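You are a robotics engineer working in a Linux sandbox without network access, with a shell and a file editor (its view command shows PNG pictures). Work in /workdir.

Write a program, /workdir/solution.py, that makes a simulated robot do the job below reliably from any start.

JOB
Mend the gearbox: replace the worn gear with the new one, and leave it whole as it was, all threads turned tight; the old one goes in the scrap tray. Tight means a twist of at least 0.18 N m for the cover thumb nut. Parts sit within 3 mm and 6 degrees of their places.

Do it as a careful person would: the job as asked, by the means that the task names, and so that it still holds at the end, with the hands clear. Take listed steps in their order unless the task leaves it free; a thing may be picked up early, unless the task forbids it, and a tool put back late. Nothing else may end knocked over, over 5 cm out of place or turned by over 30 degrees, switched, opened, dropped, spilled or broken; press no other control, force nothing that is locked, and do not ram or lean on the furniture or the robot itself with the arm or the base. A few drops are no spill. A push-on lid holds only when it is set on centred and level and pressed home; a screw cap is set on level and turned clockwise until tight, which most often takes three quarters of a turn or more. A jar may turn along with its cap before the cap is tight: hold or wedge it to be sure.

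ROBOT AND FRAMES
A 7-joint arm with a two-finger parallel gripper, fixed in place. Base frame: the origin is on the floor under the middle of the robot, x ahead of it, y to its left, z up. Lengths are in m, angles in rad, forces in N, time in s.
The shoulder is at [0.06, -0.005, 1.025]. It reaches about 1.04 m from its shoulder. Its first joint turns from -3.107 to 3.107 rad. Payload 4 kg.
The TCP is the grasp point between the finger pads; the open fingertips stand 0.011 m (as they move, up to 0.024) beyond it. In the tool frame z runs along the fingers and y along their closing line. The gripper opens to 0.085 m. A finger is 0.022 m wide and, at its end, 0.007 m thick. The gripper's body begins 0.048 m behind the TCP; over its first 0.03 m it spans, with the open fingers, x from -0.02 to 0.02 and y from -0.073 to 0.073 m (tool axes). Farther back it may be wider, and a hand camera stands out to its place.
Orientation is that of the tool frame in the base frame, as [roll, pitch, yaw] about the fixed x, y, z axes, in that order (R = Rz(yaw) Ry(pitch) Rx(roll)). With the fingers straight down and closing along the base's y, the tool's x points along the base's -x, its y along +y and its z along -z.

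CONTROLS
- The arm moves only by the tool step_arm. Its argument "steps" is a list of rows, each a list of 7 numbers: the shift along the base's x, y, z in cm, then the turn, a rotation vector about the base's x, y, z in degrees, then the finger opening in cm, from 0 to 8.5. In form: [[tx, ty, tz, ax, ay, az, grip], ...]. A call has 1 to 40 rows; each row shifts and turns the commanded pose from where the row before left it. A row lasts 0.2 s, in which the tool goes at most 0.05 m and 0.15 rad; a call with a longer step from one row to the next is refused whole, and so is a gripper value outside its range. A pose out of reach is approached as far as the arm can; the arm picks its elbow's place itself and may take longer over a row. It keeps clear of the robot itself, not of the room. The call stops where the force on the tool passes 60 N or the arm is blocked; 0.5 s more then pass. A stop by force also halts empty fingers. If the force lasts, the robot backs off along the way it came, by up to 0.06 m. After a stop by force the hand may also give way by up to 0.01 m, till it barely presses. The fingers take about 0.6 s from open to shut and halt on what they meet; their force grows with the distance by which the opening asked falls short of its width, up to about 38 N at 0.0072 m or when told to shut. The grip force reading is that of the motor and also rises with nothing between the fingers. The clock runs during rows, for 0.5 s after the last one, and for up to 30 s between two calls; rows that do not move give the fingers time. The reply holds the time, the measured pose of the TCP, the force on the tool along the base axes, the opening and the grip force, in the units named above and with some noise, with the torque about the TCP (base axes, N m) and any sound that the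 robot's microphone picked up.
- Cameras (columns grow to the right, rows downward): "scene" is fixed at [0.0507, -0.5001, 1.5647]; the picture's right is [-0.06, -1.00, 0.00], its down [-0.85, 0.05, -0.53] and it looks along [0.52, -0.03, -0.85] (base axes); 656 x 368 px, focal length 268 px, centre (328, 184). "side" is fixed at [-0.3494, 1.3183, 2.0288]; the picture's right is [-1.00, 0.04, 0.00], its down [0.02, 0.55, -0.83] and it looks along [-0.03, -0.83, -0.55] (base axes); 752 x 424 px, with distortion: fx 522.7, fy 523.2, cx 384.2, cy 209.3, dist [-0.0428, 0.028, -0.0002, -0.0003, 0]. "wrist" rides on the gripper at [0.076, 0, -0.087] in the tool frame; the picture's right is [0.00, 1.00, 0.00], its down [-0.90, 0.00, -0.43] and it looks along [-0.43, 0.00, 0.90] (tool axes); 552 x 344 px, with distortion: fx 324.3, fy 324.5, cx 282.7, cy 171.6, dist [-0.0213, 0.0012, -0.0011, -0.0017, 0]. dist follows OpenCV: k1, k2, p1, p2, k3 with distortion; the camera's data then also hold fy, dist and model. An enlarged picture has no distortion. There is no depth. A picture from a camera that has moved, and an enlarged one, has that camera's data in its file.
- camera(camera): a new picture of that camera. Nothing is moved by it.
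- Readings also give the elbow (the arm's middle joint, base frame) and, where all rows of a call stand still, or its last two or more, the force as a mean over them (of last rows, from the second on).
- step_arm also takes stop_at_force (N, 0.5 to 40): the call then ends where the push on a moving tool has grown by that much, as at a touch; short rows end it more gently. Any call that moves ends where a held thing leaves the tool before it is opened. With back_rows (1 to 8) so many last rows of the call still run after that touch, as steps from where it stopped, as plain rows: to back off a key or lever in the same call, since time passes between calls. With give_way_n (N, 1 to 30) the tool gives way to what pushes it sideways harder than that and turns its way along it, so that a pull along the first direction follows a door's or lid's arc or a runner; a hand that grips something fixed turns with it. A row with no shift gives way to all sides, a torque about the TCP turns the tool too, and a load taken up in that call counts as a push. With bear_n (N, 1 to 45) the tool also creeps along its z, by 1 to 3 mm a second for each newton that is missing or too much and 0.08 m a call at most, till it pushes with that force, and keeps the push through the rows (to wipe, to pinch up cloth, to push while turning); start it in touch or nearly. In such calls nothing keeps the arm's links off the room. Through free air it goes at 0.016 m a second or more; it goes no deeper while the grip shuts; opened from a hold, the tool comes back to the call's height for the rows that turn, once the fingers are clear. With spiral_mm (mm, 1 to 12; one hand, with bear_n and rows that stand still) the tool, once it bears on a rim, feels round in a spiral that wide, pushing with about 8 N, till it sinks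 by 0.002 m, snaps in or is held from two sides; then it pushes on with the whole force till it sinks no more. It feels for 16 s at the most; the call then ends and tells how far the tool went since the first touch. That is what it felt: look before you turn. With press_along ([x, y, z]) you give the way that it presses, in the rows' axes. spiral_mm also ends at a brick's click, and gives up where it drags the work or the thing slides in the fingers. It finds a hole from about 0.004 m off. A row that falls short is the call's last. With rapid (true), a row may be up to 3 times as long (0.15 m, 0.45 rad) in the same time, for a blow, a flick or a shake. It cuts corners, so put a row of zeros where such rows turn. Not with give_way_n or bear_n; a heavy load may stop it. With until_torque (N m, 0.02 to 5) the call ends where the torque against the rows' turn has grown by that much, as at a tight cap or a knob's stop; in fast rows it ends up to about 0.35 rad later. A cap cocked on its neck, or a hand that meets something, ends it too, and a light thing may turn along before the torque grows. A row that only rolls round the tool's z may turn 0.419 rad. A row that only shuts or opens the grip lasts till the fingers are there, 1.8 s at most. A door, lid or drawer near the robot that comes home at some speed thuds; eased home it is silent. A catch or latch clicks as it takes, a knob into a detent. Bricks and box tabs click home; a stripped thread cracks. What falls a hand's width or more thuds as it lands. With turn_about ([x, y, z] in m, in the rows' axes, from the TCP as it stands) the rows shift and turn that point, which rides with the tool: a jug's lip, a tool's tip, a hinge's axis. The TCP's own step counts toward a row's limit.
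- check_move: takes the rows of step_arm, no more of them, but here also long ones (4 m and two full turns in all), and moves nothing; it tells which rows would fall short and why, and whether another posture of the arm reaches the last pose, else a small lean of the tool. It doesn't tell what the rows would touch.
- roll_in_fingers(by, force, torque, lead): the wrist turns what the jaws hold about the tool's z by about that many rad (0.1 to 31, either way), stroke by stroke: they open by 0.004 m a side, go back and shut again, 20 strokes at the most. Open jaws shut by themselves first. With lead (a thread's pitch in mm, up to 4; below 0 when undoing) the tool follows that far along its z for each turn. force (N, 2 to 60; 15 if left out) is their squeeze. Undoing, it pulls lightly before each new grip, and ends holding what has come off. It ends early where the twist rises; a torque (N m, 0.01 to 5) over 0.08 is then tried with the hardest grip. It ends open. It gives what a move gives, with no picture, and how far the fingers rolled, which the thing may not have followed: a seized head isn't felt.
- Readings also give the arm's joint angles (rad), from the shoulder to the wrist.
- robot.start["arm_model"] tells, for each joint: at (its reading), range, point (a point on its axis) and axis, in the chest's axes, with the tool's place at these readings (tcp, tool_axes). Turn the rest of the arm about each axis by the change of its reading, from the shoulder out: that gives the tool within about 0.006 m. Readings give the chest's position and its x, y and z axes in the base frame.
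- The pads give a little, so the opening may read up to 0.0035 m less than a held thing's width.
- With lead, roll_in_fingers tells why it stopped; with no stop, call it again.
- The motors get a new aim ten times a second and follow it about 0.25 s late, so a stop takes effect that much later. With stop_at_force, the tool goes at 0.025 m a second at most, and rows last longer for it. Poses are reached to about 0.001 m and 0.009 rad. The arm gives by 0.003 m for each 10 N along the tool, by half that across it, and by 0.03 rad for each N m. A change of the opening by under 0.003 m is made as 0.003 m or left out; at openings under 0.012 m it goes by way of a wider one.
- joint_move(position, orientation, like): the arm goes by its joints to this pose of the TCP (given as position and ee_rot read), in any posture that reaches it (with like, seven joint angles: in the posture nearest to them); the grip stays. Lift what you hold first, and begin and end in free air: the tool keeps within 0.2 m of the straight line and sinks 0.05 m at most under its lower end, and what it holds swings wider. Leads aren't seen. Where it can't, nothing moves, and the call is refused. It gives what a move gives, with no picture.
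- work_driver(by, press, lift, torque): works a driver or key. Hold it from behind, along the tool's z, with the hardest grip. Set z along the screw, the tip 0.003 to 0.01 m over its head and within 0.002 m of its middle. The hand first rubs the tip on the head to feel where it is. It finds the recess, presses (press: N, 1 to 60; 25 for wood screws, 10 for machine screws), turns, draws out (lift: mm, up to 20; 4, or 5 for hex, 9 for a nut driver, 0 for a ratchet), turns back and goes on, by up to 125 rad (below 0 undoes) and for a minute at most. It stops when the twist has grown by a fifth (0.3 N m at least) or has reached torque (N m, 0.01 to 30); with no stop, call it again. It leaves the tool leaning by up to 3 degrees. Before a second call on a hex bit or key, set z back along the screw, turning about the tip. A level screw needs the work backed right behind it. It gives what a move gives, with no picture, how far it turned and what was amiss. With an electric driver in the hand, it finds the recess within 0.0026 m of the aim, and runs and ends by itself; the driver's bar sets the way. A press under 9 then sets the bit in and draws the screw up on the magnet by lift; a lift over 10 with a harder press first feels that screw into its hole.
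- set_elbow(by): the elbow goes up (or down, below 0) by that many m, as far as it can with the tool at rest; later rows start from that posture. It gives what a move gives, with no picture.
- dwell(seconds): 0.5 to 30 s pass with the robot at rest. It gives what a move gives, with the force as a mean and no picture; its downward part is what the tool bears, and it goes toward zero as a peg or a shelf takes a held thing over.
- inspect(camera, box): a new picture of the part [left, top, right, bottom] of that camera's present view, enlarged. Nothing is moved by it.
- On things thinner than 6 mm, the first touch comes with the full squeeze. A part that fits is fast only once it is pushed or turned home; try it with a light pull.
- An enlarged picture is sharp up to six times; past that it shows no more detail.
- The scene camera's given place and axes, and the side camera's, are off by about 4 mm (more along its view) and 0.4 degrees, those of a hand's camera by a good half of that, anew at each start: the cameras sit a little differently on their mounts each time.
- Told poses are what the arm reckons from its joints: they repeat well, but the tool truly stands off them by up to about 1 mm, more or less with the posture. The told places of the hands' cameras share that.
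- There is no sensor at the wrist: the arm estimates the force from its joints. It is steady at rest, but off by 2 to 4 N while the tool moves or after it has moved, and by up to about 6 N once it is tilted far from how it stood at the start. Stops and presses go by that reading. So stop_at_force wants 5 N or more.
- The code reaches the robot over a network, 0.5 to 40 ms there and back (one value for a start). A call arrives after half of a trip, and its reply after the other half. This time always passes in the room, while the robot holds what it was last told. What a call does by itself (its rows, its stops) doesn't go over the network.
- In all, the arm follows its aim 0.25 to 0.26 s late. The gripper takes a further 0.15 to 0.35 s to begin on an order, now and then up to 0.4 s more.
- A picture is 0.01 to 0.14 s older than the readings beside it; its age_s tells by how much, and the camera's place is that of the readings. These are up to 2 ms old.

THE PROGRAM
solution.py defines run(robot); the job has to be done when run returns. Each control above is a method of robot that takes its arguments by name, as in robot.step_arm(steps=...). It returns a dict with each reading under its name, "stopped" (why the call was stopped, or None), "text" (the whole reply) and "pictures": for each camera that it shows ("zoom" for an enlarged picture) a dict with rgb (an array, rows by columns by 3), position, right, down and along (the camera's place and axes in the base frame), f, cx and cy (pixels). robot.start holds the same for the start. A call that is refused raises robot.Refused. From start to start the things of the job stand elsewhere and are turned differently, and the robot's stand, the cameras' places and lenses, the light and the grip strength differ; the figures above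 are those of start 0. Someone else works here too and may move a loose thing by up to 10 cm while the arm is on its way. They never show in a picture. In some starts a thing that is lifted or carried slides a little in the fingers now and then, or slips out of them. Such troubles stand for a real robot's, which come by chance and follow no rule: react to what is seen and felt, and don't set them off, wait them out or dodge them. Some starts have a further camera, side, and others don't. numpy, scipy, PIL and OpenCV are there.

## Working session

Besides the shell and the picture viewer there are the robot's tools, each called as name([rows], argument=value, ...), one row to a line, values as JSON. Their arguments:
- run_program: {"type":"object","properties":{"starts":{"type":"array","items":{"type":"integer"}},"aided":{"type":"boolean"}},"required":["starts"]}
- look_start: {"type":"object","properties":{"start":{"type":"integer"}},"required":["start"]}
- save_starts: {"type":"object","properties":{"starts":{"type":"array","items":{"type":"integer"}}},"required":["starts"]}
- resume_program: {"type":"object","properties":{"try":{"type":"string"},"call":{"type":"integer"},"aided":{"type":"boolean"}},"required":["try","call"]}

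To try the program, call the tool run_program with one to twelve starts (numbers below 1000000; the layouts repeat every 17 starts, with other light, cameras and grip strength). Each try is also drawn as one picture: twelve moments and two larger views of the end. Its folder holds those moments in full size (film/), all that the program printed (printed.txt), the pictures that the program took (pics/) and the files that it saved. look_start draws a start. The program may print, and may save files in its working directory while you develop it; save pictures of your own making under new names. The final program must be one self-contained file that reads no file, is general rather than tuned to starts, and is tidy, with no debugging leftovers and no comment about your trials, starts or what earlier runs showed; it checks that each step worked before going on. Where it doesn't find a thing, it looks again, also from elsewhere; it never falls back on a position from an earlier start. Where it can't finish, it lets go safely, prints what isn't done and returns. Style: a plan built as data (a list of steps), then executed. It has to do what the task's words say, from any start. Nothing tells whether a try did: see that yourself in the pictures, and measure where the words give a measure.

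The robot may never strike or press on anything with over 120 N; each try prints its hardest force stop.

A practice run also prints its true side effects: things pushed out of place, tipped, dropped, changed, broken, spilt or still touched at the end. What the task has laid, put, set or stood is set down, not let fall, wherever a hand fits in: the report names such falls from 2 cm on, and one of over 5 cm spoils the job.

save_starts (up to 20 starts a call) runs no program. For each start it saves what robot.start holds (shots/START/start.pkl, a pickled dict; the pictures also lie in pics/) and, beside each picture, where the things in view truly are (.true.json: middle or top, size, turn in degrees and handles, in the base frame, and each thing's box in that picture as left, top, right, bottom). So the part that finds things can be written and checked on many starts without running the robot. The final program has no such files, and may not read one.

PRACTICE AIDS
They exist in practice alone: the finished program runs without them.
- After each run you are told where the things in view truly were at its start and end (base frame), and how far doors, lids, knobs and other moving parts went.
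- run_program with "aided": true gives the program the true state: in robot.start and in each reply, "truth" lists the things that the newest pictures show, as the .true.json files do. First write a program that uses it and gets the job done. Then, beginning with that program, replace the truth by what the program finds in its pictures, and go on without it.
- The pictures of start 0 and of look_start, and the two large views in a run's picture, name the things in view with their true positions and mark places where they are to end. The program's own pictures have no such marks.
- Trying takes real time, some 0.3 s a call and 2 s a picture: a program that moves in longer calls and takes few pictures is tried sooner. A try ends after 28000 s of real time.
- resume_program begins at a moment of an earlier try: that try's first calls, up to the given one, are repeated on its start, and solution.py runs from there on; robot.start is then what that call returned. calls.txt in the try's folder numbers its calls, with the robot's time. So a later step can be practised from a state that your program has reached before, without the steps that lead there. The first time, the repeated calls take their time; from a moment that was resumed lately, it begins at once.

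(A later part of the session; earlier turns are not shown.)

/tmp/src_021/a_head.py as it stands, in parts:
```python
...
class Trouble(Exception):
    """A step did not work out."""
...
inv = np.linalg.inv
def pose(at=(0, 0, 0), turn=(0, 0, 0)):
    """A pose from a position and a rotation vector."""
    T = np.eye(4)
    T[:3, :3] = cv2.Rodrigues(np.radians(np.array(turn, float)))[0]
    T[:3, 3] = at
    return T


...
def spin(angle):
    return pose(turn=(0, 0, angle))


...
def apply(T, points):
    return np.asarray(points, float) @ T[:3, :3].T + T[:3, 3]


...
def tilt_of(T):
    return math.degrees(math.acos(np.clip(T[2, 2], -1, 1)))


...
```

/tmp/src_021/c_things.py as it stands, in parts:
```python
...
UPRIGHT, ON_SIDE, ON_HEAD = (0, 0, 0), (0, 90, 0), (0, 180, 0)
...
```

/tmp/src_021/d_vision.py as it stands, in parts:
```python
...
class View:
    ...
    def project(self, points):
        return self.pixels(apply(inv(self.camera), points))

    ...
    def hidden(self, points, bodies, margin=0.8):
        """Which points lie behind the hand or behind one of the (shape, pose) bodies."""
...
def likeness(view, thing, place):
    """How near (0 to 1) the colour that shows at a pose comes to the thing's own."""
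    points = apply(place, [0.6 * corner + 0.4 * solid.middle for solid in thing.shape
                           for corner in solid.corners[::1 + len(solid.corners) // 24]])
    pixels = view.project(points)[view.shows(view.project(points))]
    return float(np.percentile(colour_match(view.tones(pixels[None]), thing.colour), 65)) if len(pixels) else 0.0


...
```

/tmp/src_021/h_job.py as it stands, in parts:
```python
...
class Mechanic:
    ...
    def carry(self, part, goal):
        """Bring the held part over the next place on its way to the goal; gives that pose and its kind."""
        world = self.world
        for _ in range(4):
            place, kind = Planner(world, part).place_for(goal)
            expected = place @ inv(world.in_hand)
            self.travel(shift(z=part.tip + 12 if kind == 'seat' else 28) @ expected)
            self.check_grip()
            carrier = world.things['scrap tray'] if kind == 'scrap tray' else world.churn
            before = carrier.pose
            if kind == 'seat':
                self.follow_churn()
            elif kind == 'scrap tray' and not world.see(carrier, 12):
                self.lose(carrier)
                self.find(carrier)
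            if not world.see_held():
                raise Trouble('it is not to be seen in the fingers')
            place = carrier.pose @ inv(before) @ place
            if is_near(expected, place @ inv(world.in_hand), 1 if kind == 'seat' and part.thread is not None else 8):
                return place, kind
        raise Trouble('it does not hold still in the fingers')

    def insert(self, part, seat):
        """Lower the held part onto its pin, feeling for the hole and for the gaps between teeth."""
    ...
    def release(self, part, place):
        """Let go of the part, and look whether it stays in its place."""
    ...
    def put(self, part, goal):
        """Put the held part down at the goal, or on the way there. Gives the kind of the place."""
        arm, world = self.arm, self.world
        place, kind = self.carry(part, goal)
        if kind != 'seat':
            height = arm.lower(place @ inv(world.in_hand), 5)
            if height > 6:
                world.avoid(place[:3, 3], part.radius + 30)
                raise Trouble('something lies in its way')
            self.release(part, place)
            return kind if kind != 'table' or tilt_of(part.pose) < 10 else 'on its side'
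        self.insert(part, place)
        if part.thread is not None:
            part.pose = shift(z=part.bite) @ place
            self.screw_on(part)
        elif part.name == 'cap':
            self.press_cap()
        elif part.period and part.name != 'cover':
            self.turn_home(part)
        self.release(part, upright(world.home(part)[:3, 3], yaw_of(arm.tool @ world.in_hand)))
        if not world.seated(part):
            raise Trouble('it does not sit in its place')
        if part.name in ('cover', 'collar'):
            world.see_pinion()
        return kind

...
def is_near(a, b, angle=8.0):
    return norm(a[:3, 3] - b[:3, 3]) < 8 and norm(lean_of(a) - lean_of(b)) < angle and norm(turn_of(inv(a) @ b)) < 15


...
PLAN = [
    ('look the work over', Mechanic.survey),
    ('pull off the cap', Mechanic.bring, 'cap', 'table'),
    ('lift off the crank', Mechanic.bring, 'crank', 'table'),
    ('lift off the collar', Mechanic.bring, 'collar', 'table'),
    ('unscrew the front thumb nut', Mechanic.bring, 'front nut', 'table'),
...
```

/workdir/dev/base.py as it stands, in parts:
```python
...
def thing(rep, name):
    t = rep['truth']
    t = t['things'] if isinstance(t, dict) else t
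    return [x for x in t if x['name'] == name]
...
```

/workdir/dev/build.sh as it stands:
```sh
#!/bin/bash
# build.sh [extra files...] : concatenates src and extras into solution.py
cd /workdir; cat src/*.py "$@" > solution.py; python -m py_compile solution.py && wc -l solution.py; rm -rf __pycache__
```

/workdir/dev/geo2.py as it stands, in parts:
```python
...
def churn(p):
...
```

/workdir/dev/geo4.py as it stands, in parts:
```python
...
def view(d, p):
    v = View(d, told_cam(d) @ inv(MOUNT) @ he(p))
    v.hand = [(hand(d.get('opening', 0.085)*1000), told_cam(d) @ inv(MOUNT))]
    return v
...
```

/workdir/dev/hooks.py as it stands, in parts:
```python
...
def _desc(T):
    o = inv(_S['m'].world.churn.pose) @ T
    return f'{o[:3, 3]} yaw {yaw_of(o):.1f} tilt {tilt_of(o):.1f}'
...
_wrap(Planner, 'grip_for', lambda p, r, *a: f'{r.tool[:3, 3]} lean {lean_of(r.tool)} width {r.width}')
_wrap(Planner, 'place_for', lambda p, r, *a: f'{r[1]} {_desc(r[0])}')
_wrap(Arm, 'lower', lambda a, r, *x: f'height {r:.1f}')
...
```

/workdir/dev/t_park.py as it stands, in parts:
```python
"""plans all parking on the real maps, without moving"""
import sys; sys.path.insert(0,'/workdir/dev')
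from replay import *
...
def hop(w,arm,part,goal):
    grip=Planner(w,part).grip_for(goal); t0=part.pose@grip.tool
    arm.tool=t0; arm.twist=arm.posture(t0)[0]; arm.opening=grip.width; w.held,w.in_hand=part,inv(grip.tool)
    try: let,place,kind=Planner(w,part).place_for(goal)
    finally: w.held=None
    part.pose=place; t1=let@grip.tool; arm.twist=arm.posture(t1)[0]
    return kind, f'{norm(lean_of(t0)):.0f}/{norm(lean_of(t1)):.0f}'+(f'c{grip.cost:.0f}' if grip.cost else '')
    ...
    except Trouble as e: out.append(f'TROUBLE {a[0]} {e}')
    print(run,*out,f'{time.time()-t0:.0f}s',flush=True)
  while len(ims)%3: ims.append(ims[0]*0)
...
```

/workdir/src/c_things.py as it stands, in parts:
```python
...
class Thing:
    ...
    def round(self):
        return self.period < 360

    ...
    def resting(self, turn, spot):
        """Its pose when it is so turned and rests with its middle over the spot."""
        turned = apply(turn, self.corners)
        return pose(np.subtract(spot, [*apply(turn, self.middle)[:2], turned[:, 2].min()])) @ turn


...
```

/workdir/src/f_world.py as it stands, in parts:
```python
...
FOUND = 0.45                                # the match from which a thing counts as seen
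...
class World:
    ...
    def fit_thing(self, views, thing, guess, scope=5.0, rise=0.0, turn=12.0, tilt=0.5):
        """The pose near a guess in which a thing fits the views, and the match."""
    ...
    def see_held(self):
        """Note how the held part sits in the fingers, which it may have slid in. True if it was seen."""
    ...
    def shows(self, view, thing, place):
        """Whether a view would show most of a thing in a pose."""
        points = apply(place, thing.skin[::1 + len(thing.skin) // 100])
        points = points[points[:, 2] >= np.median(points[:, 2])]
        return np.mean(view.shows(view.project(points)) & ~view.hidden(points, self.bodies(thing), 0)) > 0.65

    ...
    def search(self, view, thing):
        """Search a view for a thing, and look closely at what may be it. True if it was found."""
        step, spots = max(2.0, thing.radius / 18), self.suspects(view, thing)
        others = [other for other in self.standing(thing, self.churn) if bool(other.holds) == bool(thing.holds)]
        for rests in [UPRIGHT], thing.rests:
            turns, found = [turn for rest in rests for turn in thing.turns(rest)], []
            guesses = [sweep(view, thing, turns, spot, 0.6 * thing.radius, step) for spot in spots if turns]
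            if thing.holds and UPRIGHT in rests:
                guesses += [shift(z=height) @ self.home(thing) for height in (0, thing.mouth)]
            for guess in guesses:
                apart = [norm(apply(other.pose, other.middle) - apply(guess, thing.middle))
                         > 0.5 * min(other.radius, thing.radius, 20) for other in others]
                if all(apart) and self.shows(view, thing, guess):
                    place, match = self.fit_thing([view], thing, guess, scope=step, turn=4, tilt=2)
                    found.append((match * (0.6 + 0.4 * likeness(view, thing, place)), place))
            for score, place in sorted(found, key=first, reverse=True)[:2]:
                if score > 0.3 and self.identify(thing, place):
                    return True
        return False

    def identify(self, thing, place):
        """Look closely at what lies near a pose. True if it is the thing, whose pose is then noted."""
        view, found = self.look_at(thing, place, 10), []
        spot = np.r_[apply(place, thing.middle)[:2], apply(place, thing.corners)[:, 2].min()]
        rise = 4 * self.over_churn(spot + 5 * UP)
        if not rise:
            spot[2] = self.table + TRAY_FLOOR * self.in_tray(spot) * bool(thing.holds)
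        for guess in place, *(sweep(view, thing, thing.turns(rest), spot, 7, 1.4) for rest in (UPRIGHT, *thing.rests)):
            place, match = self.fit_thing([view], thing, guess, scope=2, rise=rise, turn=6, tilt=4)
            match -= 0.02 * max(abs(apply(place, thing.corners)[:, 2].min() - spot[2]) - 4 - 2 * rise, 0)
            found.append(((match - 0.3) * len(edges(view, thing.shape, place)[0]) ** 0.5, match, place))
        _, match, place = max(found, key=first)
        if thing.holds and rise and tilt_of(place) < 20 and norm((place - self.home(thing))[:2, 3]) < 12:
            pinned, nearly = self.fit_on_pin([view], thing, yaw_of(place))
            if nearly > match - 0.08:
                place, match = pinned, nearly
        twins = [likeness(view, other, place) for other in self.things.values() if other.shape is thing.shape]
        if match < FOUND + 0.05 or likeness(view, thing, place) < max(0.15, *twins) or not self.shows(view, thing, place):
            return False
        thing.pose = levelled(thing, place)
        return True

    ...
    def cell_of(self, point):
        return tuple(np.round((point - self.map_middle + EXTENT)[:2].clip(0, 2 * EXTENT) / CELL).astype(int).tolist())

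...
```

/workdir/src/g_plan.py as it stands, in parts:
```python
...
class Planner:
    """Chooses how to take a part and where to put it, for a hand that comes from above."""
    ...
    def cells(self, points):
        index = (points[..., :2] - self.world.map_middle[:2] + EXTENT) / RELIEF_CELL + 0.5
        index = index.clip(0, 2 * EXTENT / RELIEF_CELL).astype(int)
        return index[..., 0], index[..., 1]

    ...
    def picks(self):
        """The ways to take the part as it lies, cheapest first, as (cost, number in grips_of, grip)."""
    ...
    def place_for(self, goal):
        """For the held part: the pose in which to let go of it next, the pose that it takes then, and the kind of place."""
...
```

View /tmp/a.png

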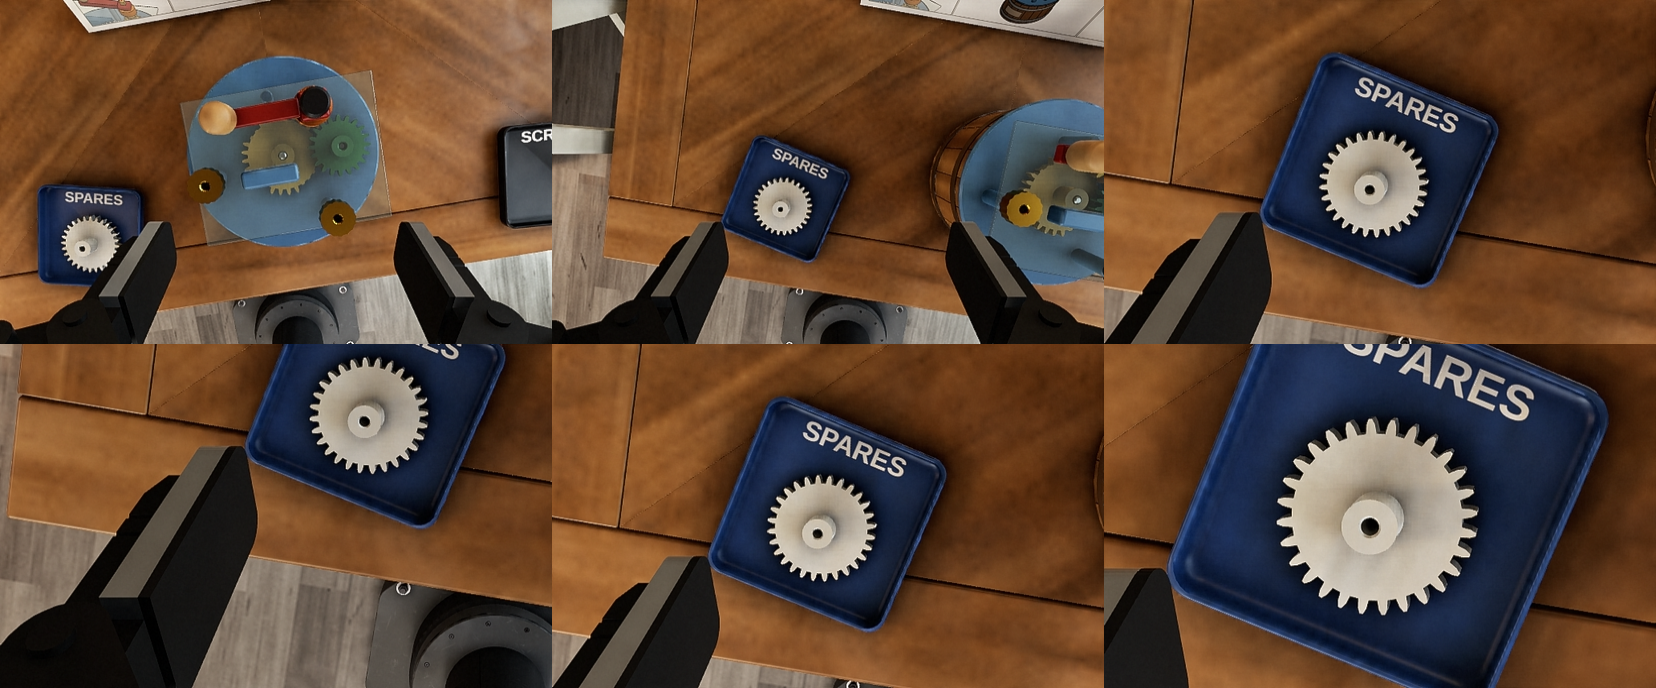

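```bash
cd /workdir; python - <<'E'
import re
def sub(f,a,b,n=1):
    s=open(f).read(); assert s.count(a)>=1,(f,a); assert n!=1 or s.count(a)==1,(f,a,s.count(a)); open(f,'w').write(s.replace(a,b))
sub('src/d_vision.py','''    pixels = view.project(points)[view.shows(view.project(points))]
''','''    pixels = view.project(points)[view.shows(view.project(points)) & ~view.hidden(points, ())]
''')
sub('src/f_world.py','''        twins = [likeness(view, other, place) for other in self.things.values() if other.shape is thing.shape]
        if match < FOUND + 0.05 or likeness(view, thing, place) < max(0.15, *twins) or not self.shows(view, thing, place):
            return False
''','''        twins = [likeness(view, other, place) for other in self.things.values() if other.shape is thing.shape]
        right_colour = likeness(view, thing, place) >= max(0.15 if thing.holds else 0.55, *twins)
        if match < FOUND + 0.05 or not right_colour or not self.shows(view, thing, place):
            return False
''')
sub('src/f_world.py','''            place, match = self.fit_thing([view], thing, guess, scope=2, rise=rise, turn=6, tilt=4)
''','''            place, match = self.fit_thing([view], thing, guess, 2, rise, turn=6, tilt=4 if thing.holds else 0.1)
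''')
sub('src/f_world.py','''                    place, match = self.fit_thing([view], thing, guess, scope=step, turn=4, tilt=2)
''','''                    place, match = self.fit_thing([view], thing, guess, step, turn=4, tilt=2 if thing.holds else 0.1)
''')
sub('src/h_job.py','''        """Bring the held part over the next place on its way to the goal; gives that pose and its kind."""
        world = self.world
        for _ in range(4):
            place, kind = Planner(world, part).place_for(goal)
''','''        """Bring the held part over the next place on its way to the goal. Gives that place as place_for does."""
        world = self.world
        for _ in range(4):
            place, rest, kind = Planner(world, part).place_for(goal)
''')
sub('src/h_job.py','''            if not world.see_held():
                raise Trouble('it is not to be seen in the fingers')
            place = carrier.pose @ inv(before) @ place
            if is_near(expected, place @ inv(world.in_hand), 1 if kind == 'seat' and part.thread is not None else 8):
                return place, kind
''','''            world.see_held()
            place, rest = carrier.pose @ inv(before) @ [place, rest]
            if is_near(expected, place @ inv(world.in_hand), 1 if kind == 'seat' and part.thread is not None else 8):
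                return place, rest, kind
''')
sub('src/h_job.py','''        place, kind = self.carry(part, goal)
''','''        place, rest, kind = self.carry(part, goal)
''')
sub('src/h_job.py','''            self.release(part, place)
            return kind if kind != 'table' or tilt_of(part.pose) < 10 else 'on its side'
''','''            self.release(part, rest)
            return kind
''')
sub('dev/hooks.py','''f'{r[1]} {_desc(r[0])}')''','''f'{r[2]} {_desc(r[0])}')''')
E
cat > dev/t_drop.py <<'E'
"""kinematic planning from random dropped poses on real maps"""
import sys; sys.path.insert(0,'/workdir/dev')
from t_park import *
import collections
rng=np.random.default_rng(int(os.environ.get('SEED',0))); stats=collections.defaultdict(list); ONLY=os.environ.get('ONLY','')
for run in sys.argv[1:]:
    w,arm=world(run)
    for _,fn,*a in PLAN:
        if not a: continue
        part=w.things[a[0]]; before=part.pose
        while hop(w,arm,part,a[1])[0]!=a[1]: pass
        after=part.pose
        for rest in (UPRIGHT,*part.rests):
            if ONLY not in a[0]: continue
            P=Planner(w,part)
            for _ in range(200):
                spot=before[:3,3]+rng.uniform()*(after[:3,3]-before[:3,3])+rng.normal(0,35,3); spot[2]=w.table
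                place=part.resting(spin(rng.uniform(0,360))@pose(turn=rest),spot)
                pts=apply(place,part.skin)
                if (P.relief[2][P.cells(pts)]<1).all() and w.top[w.cell_of(spot)]: break
            else: continue
            part.pose=place; way=[]; t0=time.time()
            try:
                for _ in range(5):
                    kind,l=hop(w,arm,part,a[1]); way.append(kind[:3]+l)
                    if kind==a[1]: break
                else: way.append('FAIL loop')
            except Trouble as e: way.append('FAIL'+(' nogrip' if not Planner(w,part).picks() else ' noroute'))
            ok='FAIL' not in way[-1]
            stats[part.name.replace('left ','').replace('front ',''),rest].append(ok)
            if not ok or os.environ.get('V'): print(run[4:],a,rest,apply(inv(w.churn.pose),spot)[:2].round(),way,f'{time.time()-t0:.0f}s',flush=True)
            part.pose=after
for k,v in stats.items(): print(k[0],k[1][:2],f'{sum(v)}/{len(v)}',end='; ')
E
export OMP_NUM_THREADS=1 OPENBLAS_NUM_THREADS=1
(timeout 550 python -u dev/fake.py 0 > /tmp/f0.txt 2>&1 &) ; V=1 timeout 550 python dev/t_drop.py 021_start0 | cut -c1-400; cat /tmp/f0.txt | grep -v "^Done" | cut -c1-150
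```

```text
start0 ['cap', 'table'] (0, 0, 0) [112. -14.] ['tab23/23c10'] 2s
start0 ['cap', 'table'] (0, 90, 0) [111.   2.] ['FAIL nogrip'] 1s
start0 ['cap', 'table'] (0, 180, 0) [209.  56.] ['way45/35c22', 'way45/35c22', 'way45/35c22', 'way45/35c22', 'way45/35c22', 'FAIL loop'] 157s
start0 ['crank', 'table'] (0, 0, 0) [-79. -85.] ['tab30/25c12'] 1s
start0 ['crank', 'table'] (90, 0, 0) [-139.  -59.] ['tab23/55c12'] 0s
start0 ['crank', 'table'] (-90, 0, 0) [-206. -131.] ['FAIL nogrip'] 0s
start0 ['collar', 'table'] (0, 0, 0) [178. -81.] ['tab0/0'] 1s
start0 ['collar', 'table'] (0, 90, 0) [ 76. -81.] ['FAIL nogrip'] 0s
start0 ['front nut', 'table'] (0, 0, 0) [91. 72.] ['FAIL nogrip'] 1s
start0 ['front nut', 'table'] (0, 90, 0) [157. -23.] ['tab15/55'] 0s
start0 ['front nut', 'table'] (0, 180, 0) [135.  94.] ['way38/28c32', 'way38/28c32', 'way38/28c32', 'way38/28c32', 'way38/28c32', 'FAIL loop'] 139s
start0 ['left nut', 'table'] (0, 0, 0) [ 107. -142.] ['tab0/0'] 1s
start0 ['left nut', 'table'] (0, 90, 0) [  61. -115.] ['way23/23c24', 'tab38/32'] 29s
start0 ['left nut', 'table'] (0, 180, 0) [106. -76.] ['way38/44c32', 'tab0/70'] 36s
start0 ['cover', 'table'] (0, 0, 0) [-154.   79.] ['FAIL nogrip'] 0s
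start0 ['pinion', 'table'] (0, 0, 0) [135.  13.] ['tab0/0'] 1s
start0 ['pinion', 'table'] (0, 102, 0) [100. -84.] ['way11/11c12', 'tab35/68c10'] 15s
start0 ['green gear', 'table'] (0, 0, 0) [ -48. -132.] ['tab8/8'] 1s
start0 ['green gear', 'table'] (0, 90, 0) [  -9. -122.] ['FAIL nogrip'] 0s
start0 ['green gear', 'table'] (0, 142, 0) [ -14. -135.] ['FAIL nogrip'] 0s
start0 ['green gear', 'table'] (0, 180, 0) [ -78. -178.] ['way0/28c12', 'tab29/68c12'] 15s
start0 ['worn gear', 'scrap tray'] (0, 0, 0) [140.  18.] ['scr8/8'] 0s
start0 ['worn gear', 'scrap tray'] (0, 90, 0) [139. -18.] ['FAIL nogrip'] 0s
start0 ['new gear', 'seat'] (0, 0, 0) [-130.  -30.] ['sea8/7'] 0s
start0 ['new gear', 'seat'] (0, 90, 0) [-152.  -12.] ['FAIL nogrip'] 0s
start0 ['new gear', 'seat'] (0, 180, 0) [-130.  -30.] ['way30/25c12', 'way30/7c12', 'way60/45c22', 'sea0/0'] 21s
start0 ['green gear', 'seat'] (0, 0, 0) [ -16. -120.] ['way30/25c12', 'sea8/8'] 9s
start0 ['green gear', 'seat'] (0, 90, 0) [  39. -118.] ['way15/30c12', 'sea0/0'] 10s
start0 ['green gear', 'seat'] (0, 142, 0) [ -68. -127.] ['FAIL nogrip'] 0s
start0 ['green gear', 'seat'] (0, 180, 0) [ -66. -129.] ['way38/9c12', 'way37/60c12', 'sea0/0'] 18s
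start0 ['pinion', 'seat'] (0, 0, 0) [114.  34.] ['sea15/15c10'] 0s
start0 ['pinion', 'seat'] (0, 102, 0) [ 99. -63.] ['FAIL nogrip'] 0s
start0 ['cover', 'seat'] (0, 0, 0) [-188.   60.] ['sea0/0'] 0s
start0 ['left nut', 'seat'] (0, 0, 0) [ 154. -167.] ['sea0/0'] 0s
start0 ['left nut', 'seat'] (0, 90, 0) [  56. -104.] ['way38/32', 'sea0/0'] 26s
   t=56 cpu=18 release cap [180.43 -10.6    0.2 ] 0 tilt 0 lean 0 twist 21
   t=76 cpu=20 release crank [169.98 -86.82   0.2 ] 15 tilt 0 lean 0 twist -52
   t=95 cpu=21 release collar [180.34  52.98   0.18] -45 tilt 0 lean 0 twist -71
   t=169 cpu=22 release front thumb nut [-159.18  -95.56    0.18] 165 tilt 0 lean 0 twist 10
   t=242 cpu=24 release left thumb nut [-159.16  -31.71    0.17] -120 tilt 0 lean 0 twist 96
   t=260 cpu=25 release cover [-204.45   78.34    0.19] 0 tilt 0 lean 0 twist 77
   t=279 cpu=26 release pinion [ -95.32 -137.88    0.18] 45 tilt 0 lean 0 twist 100
   t=299 cpu=27 release green gear [137.98  10.47   0.17] -75 tilt 0 lean 0 twist -58
   t=317 cpu=28 release worn gear [297.68 -71.24   4.76] -30 tilt 0 lean 0 twist -117
   t=340 cpu=29 release new gear [ -0.01  -0.   114.16] 0 tilt 0 lean 0 twist -100
   t=362 cpu=30 release green gear [ 50.24  -0.08 114.16] 0 tilt 0 lean 0 twist -5
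   t=382 cpu=31 release pinion [ 29.93  34.88 114.14] 0 tilt 0 lean 0 twist -98
   t=406 cpu=32 release cover [ -0.02  -0.   148.15] 0 tilt 0 lean 0 twist 95
   t=479 cpu=33 release left thumb nut [-62.23 -11.82 153.16] 99 tilt 0 lean 0 twist -36
   t=554 cpu=34 release front thumb nut [ 34.04 -54.04 153.16] 60 tilt 0 lean 0 twist -15
   t=575 cpu=35 release collar [ 30.07  34.9  153.13] 0 tilt 0 lean 0 twist -38
   t=594 cpu=36 release crank [ 30.    34.93 165.72] 0 tilt 0 lean 0 twist -82
   t=619 cpu=37 release cap [ 30.07  34.97 176.64] 0 tilt 0 lean 0 twist 7
   FAKE: let fall cap 6.0
clock 625 compute 38 calls 319 pics 104
   new gear [-0.06 -0.04  0.  ] [ 0.  0. -0.] None
   worn gear [-0.2   0.16  4.27] [  0.  -0. -23.] None
   green gear [ 0.04 -0.15 -0.  ] [ 0.  0. -0.] None
   pinion [-0.22  0.05 -0.  ] [-0.  -0.   0.1] None
   cover [-0.02  0.02 -0.  ] [-0.    0.   -0.01] None
   left nut [-0.11  0.09  0.  ] [  -0.    -0.  -169.4] 1760
   front nut [-0.04 -0.18  0.  ] [ -0.  -0. -89.] 1760
   collar [-0.25 -0.01 -0.  ] [-0.    0.    0.15] None
   crank [-0.25  0.14  0.08] [ 0.01 -3.    0.21] None
   cap [0.01 0.01 1.8 ] [ 0.  -0.  -0.1] None
peak MB 195
```

```bash
cd /workdir; dev/build.sh dev/hooks.py; cp solution.py runs/022_solution.py
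```

```text
1901 solution.py
```

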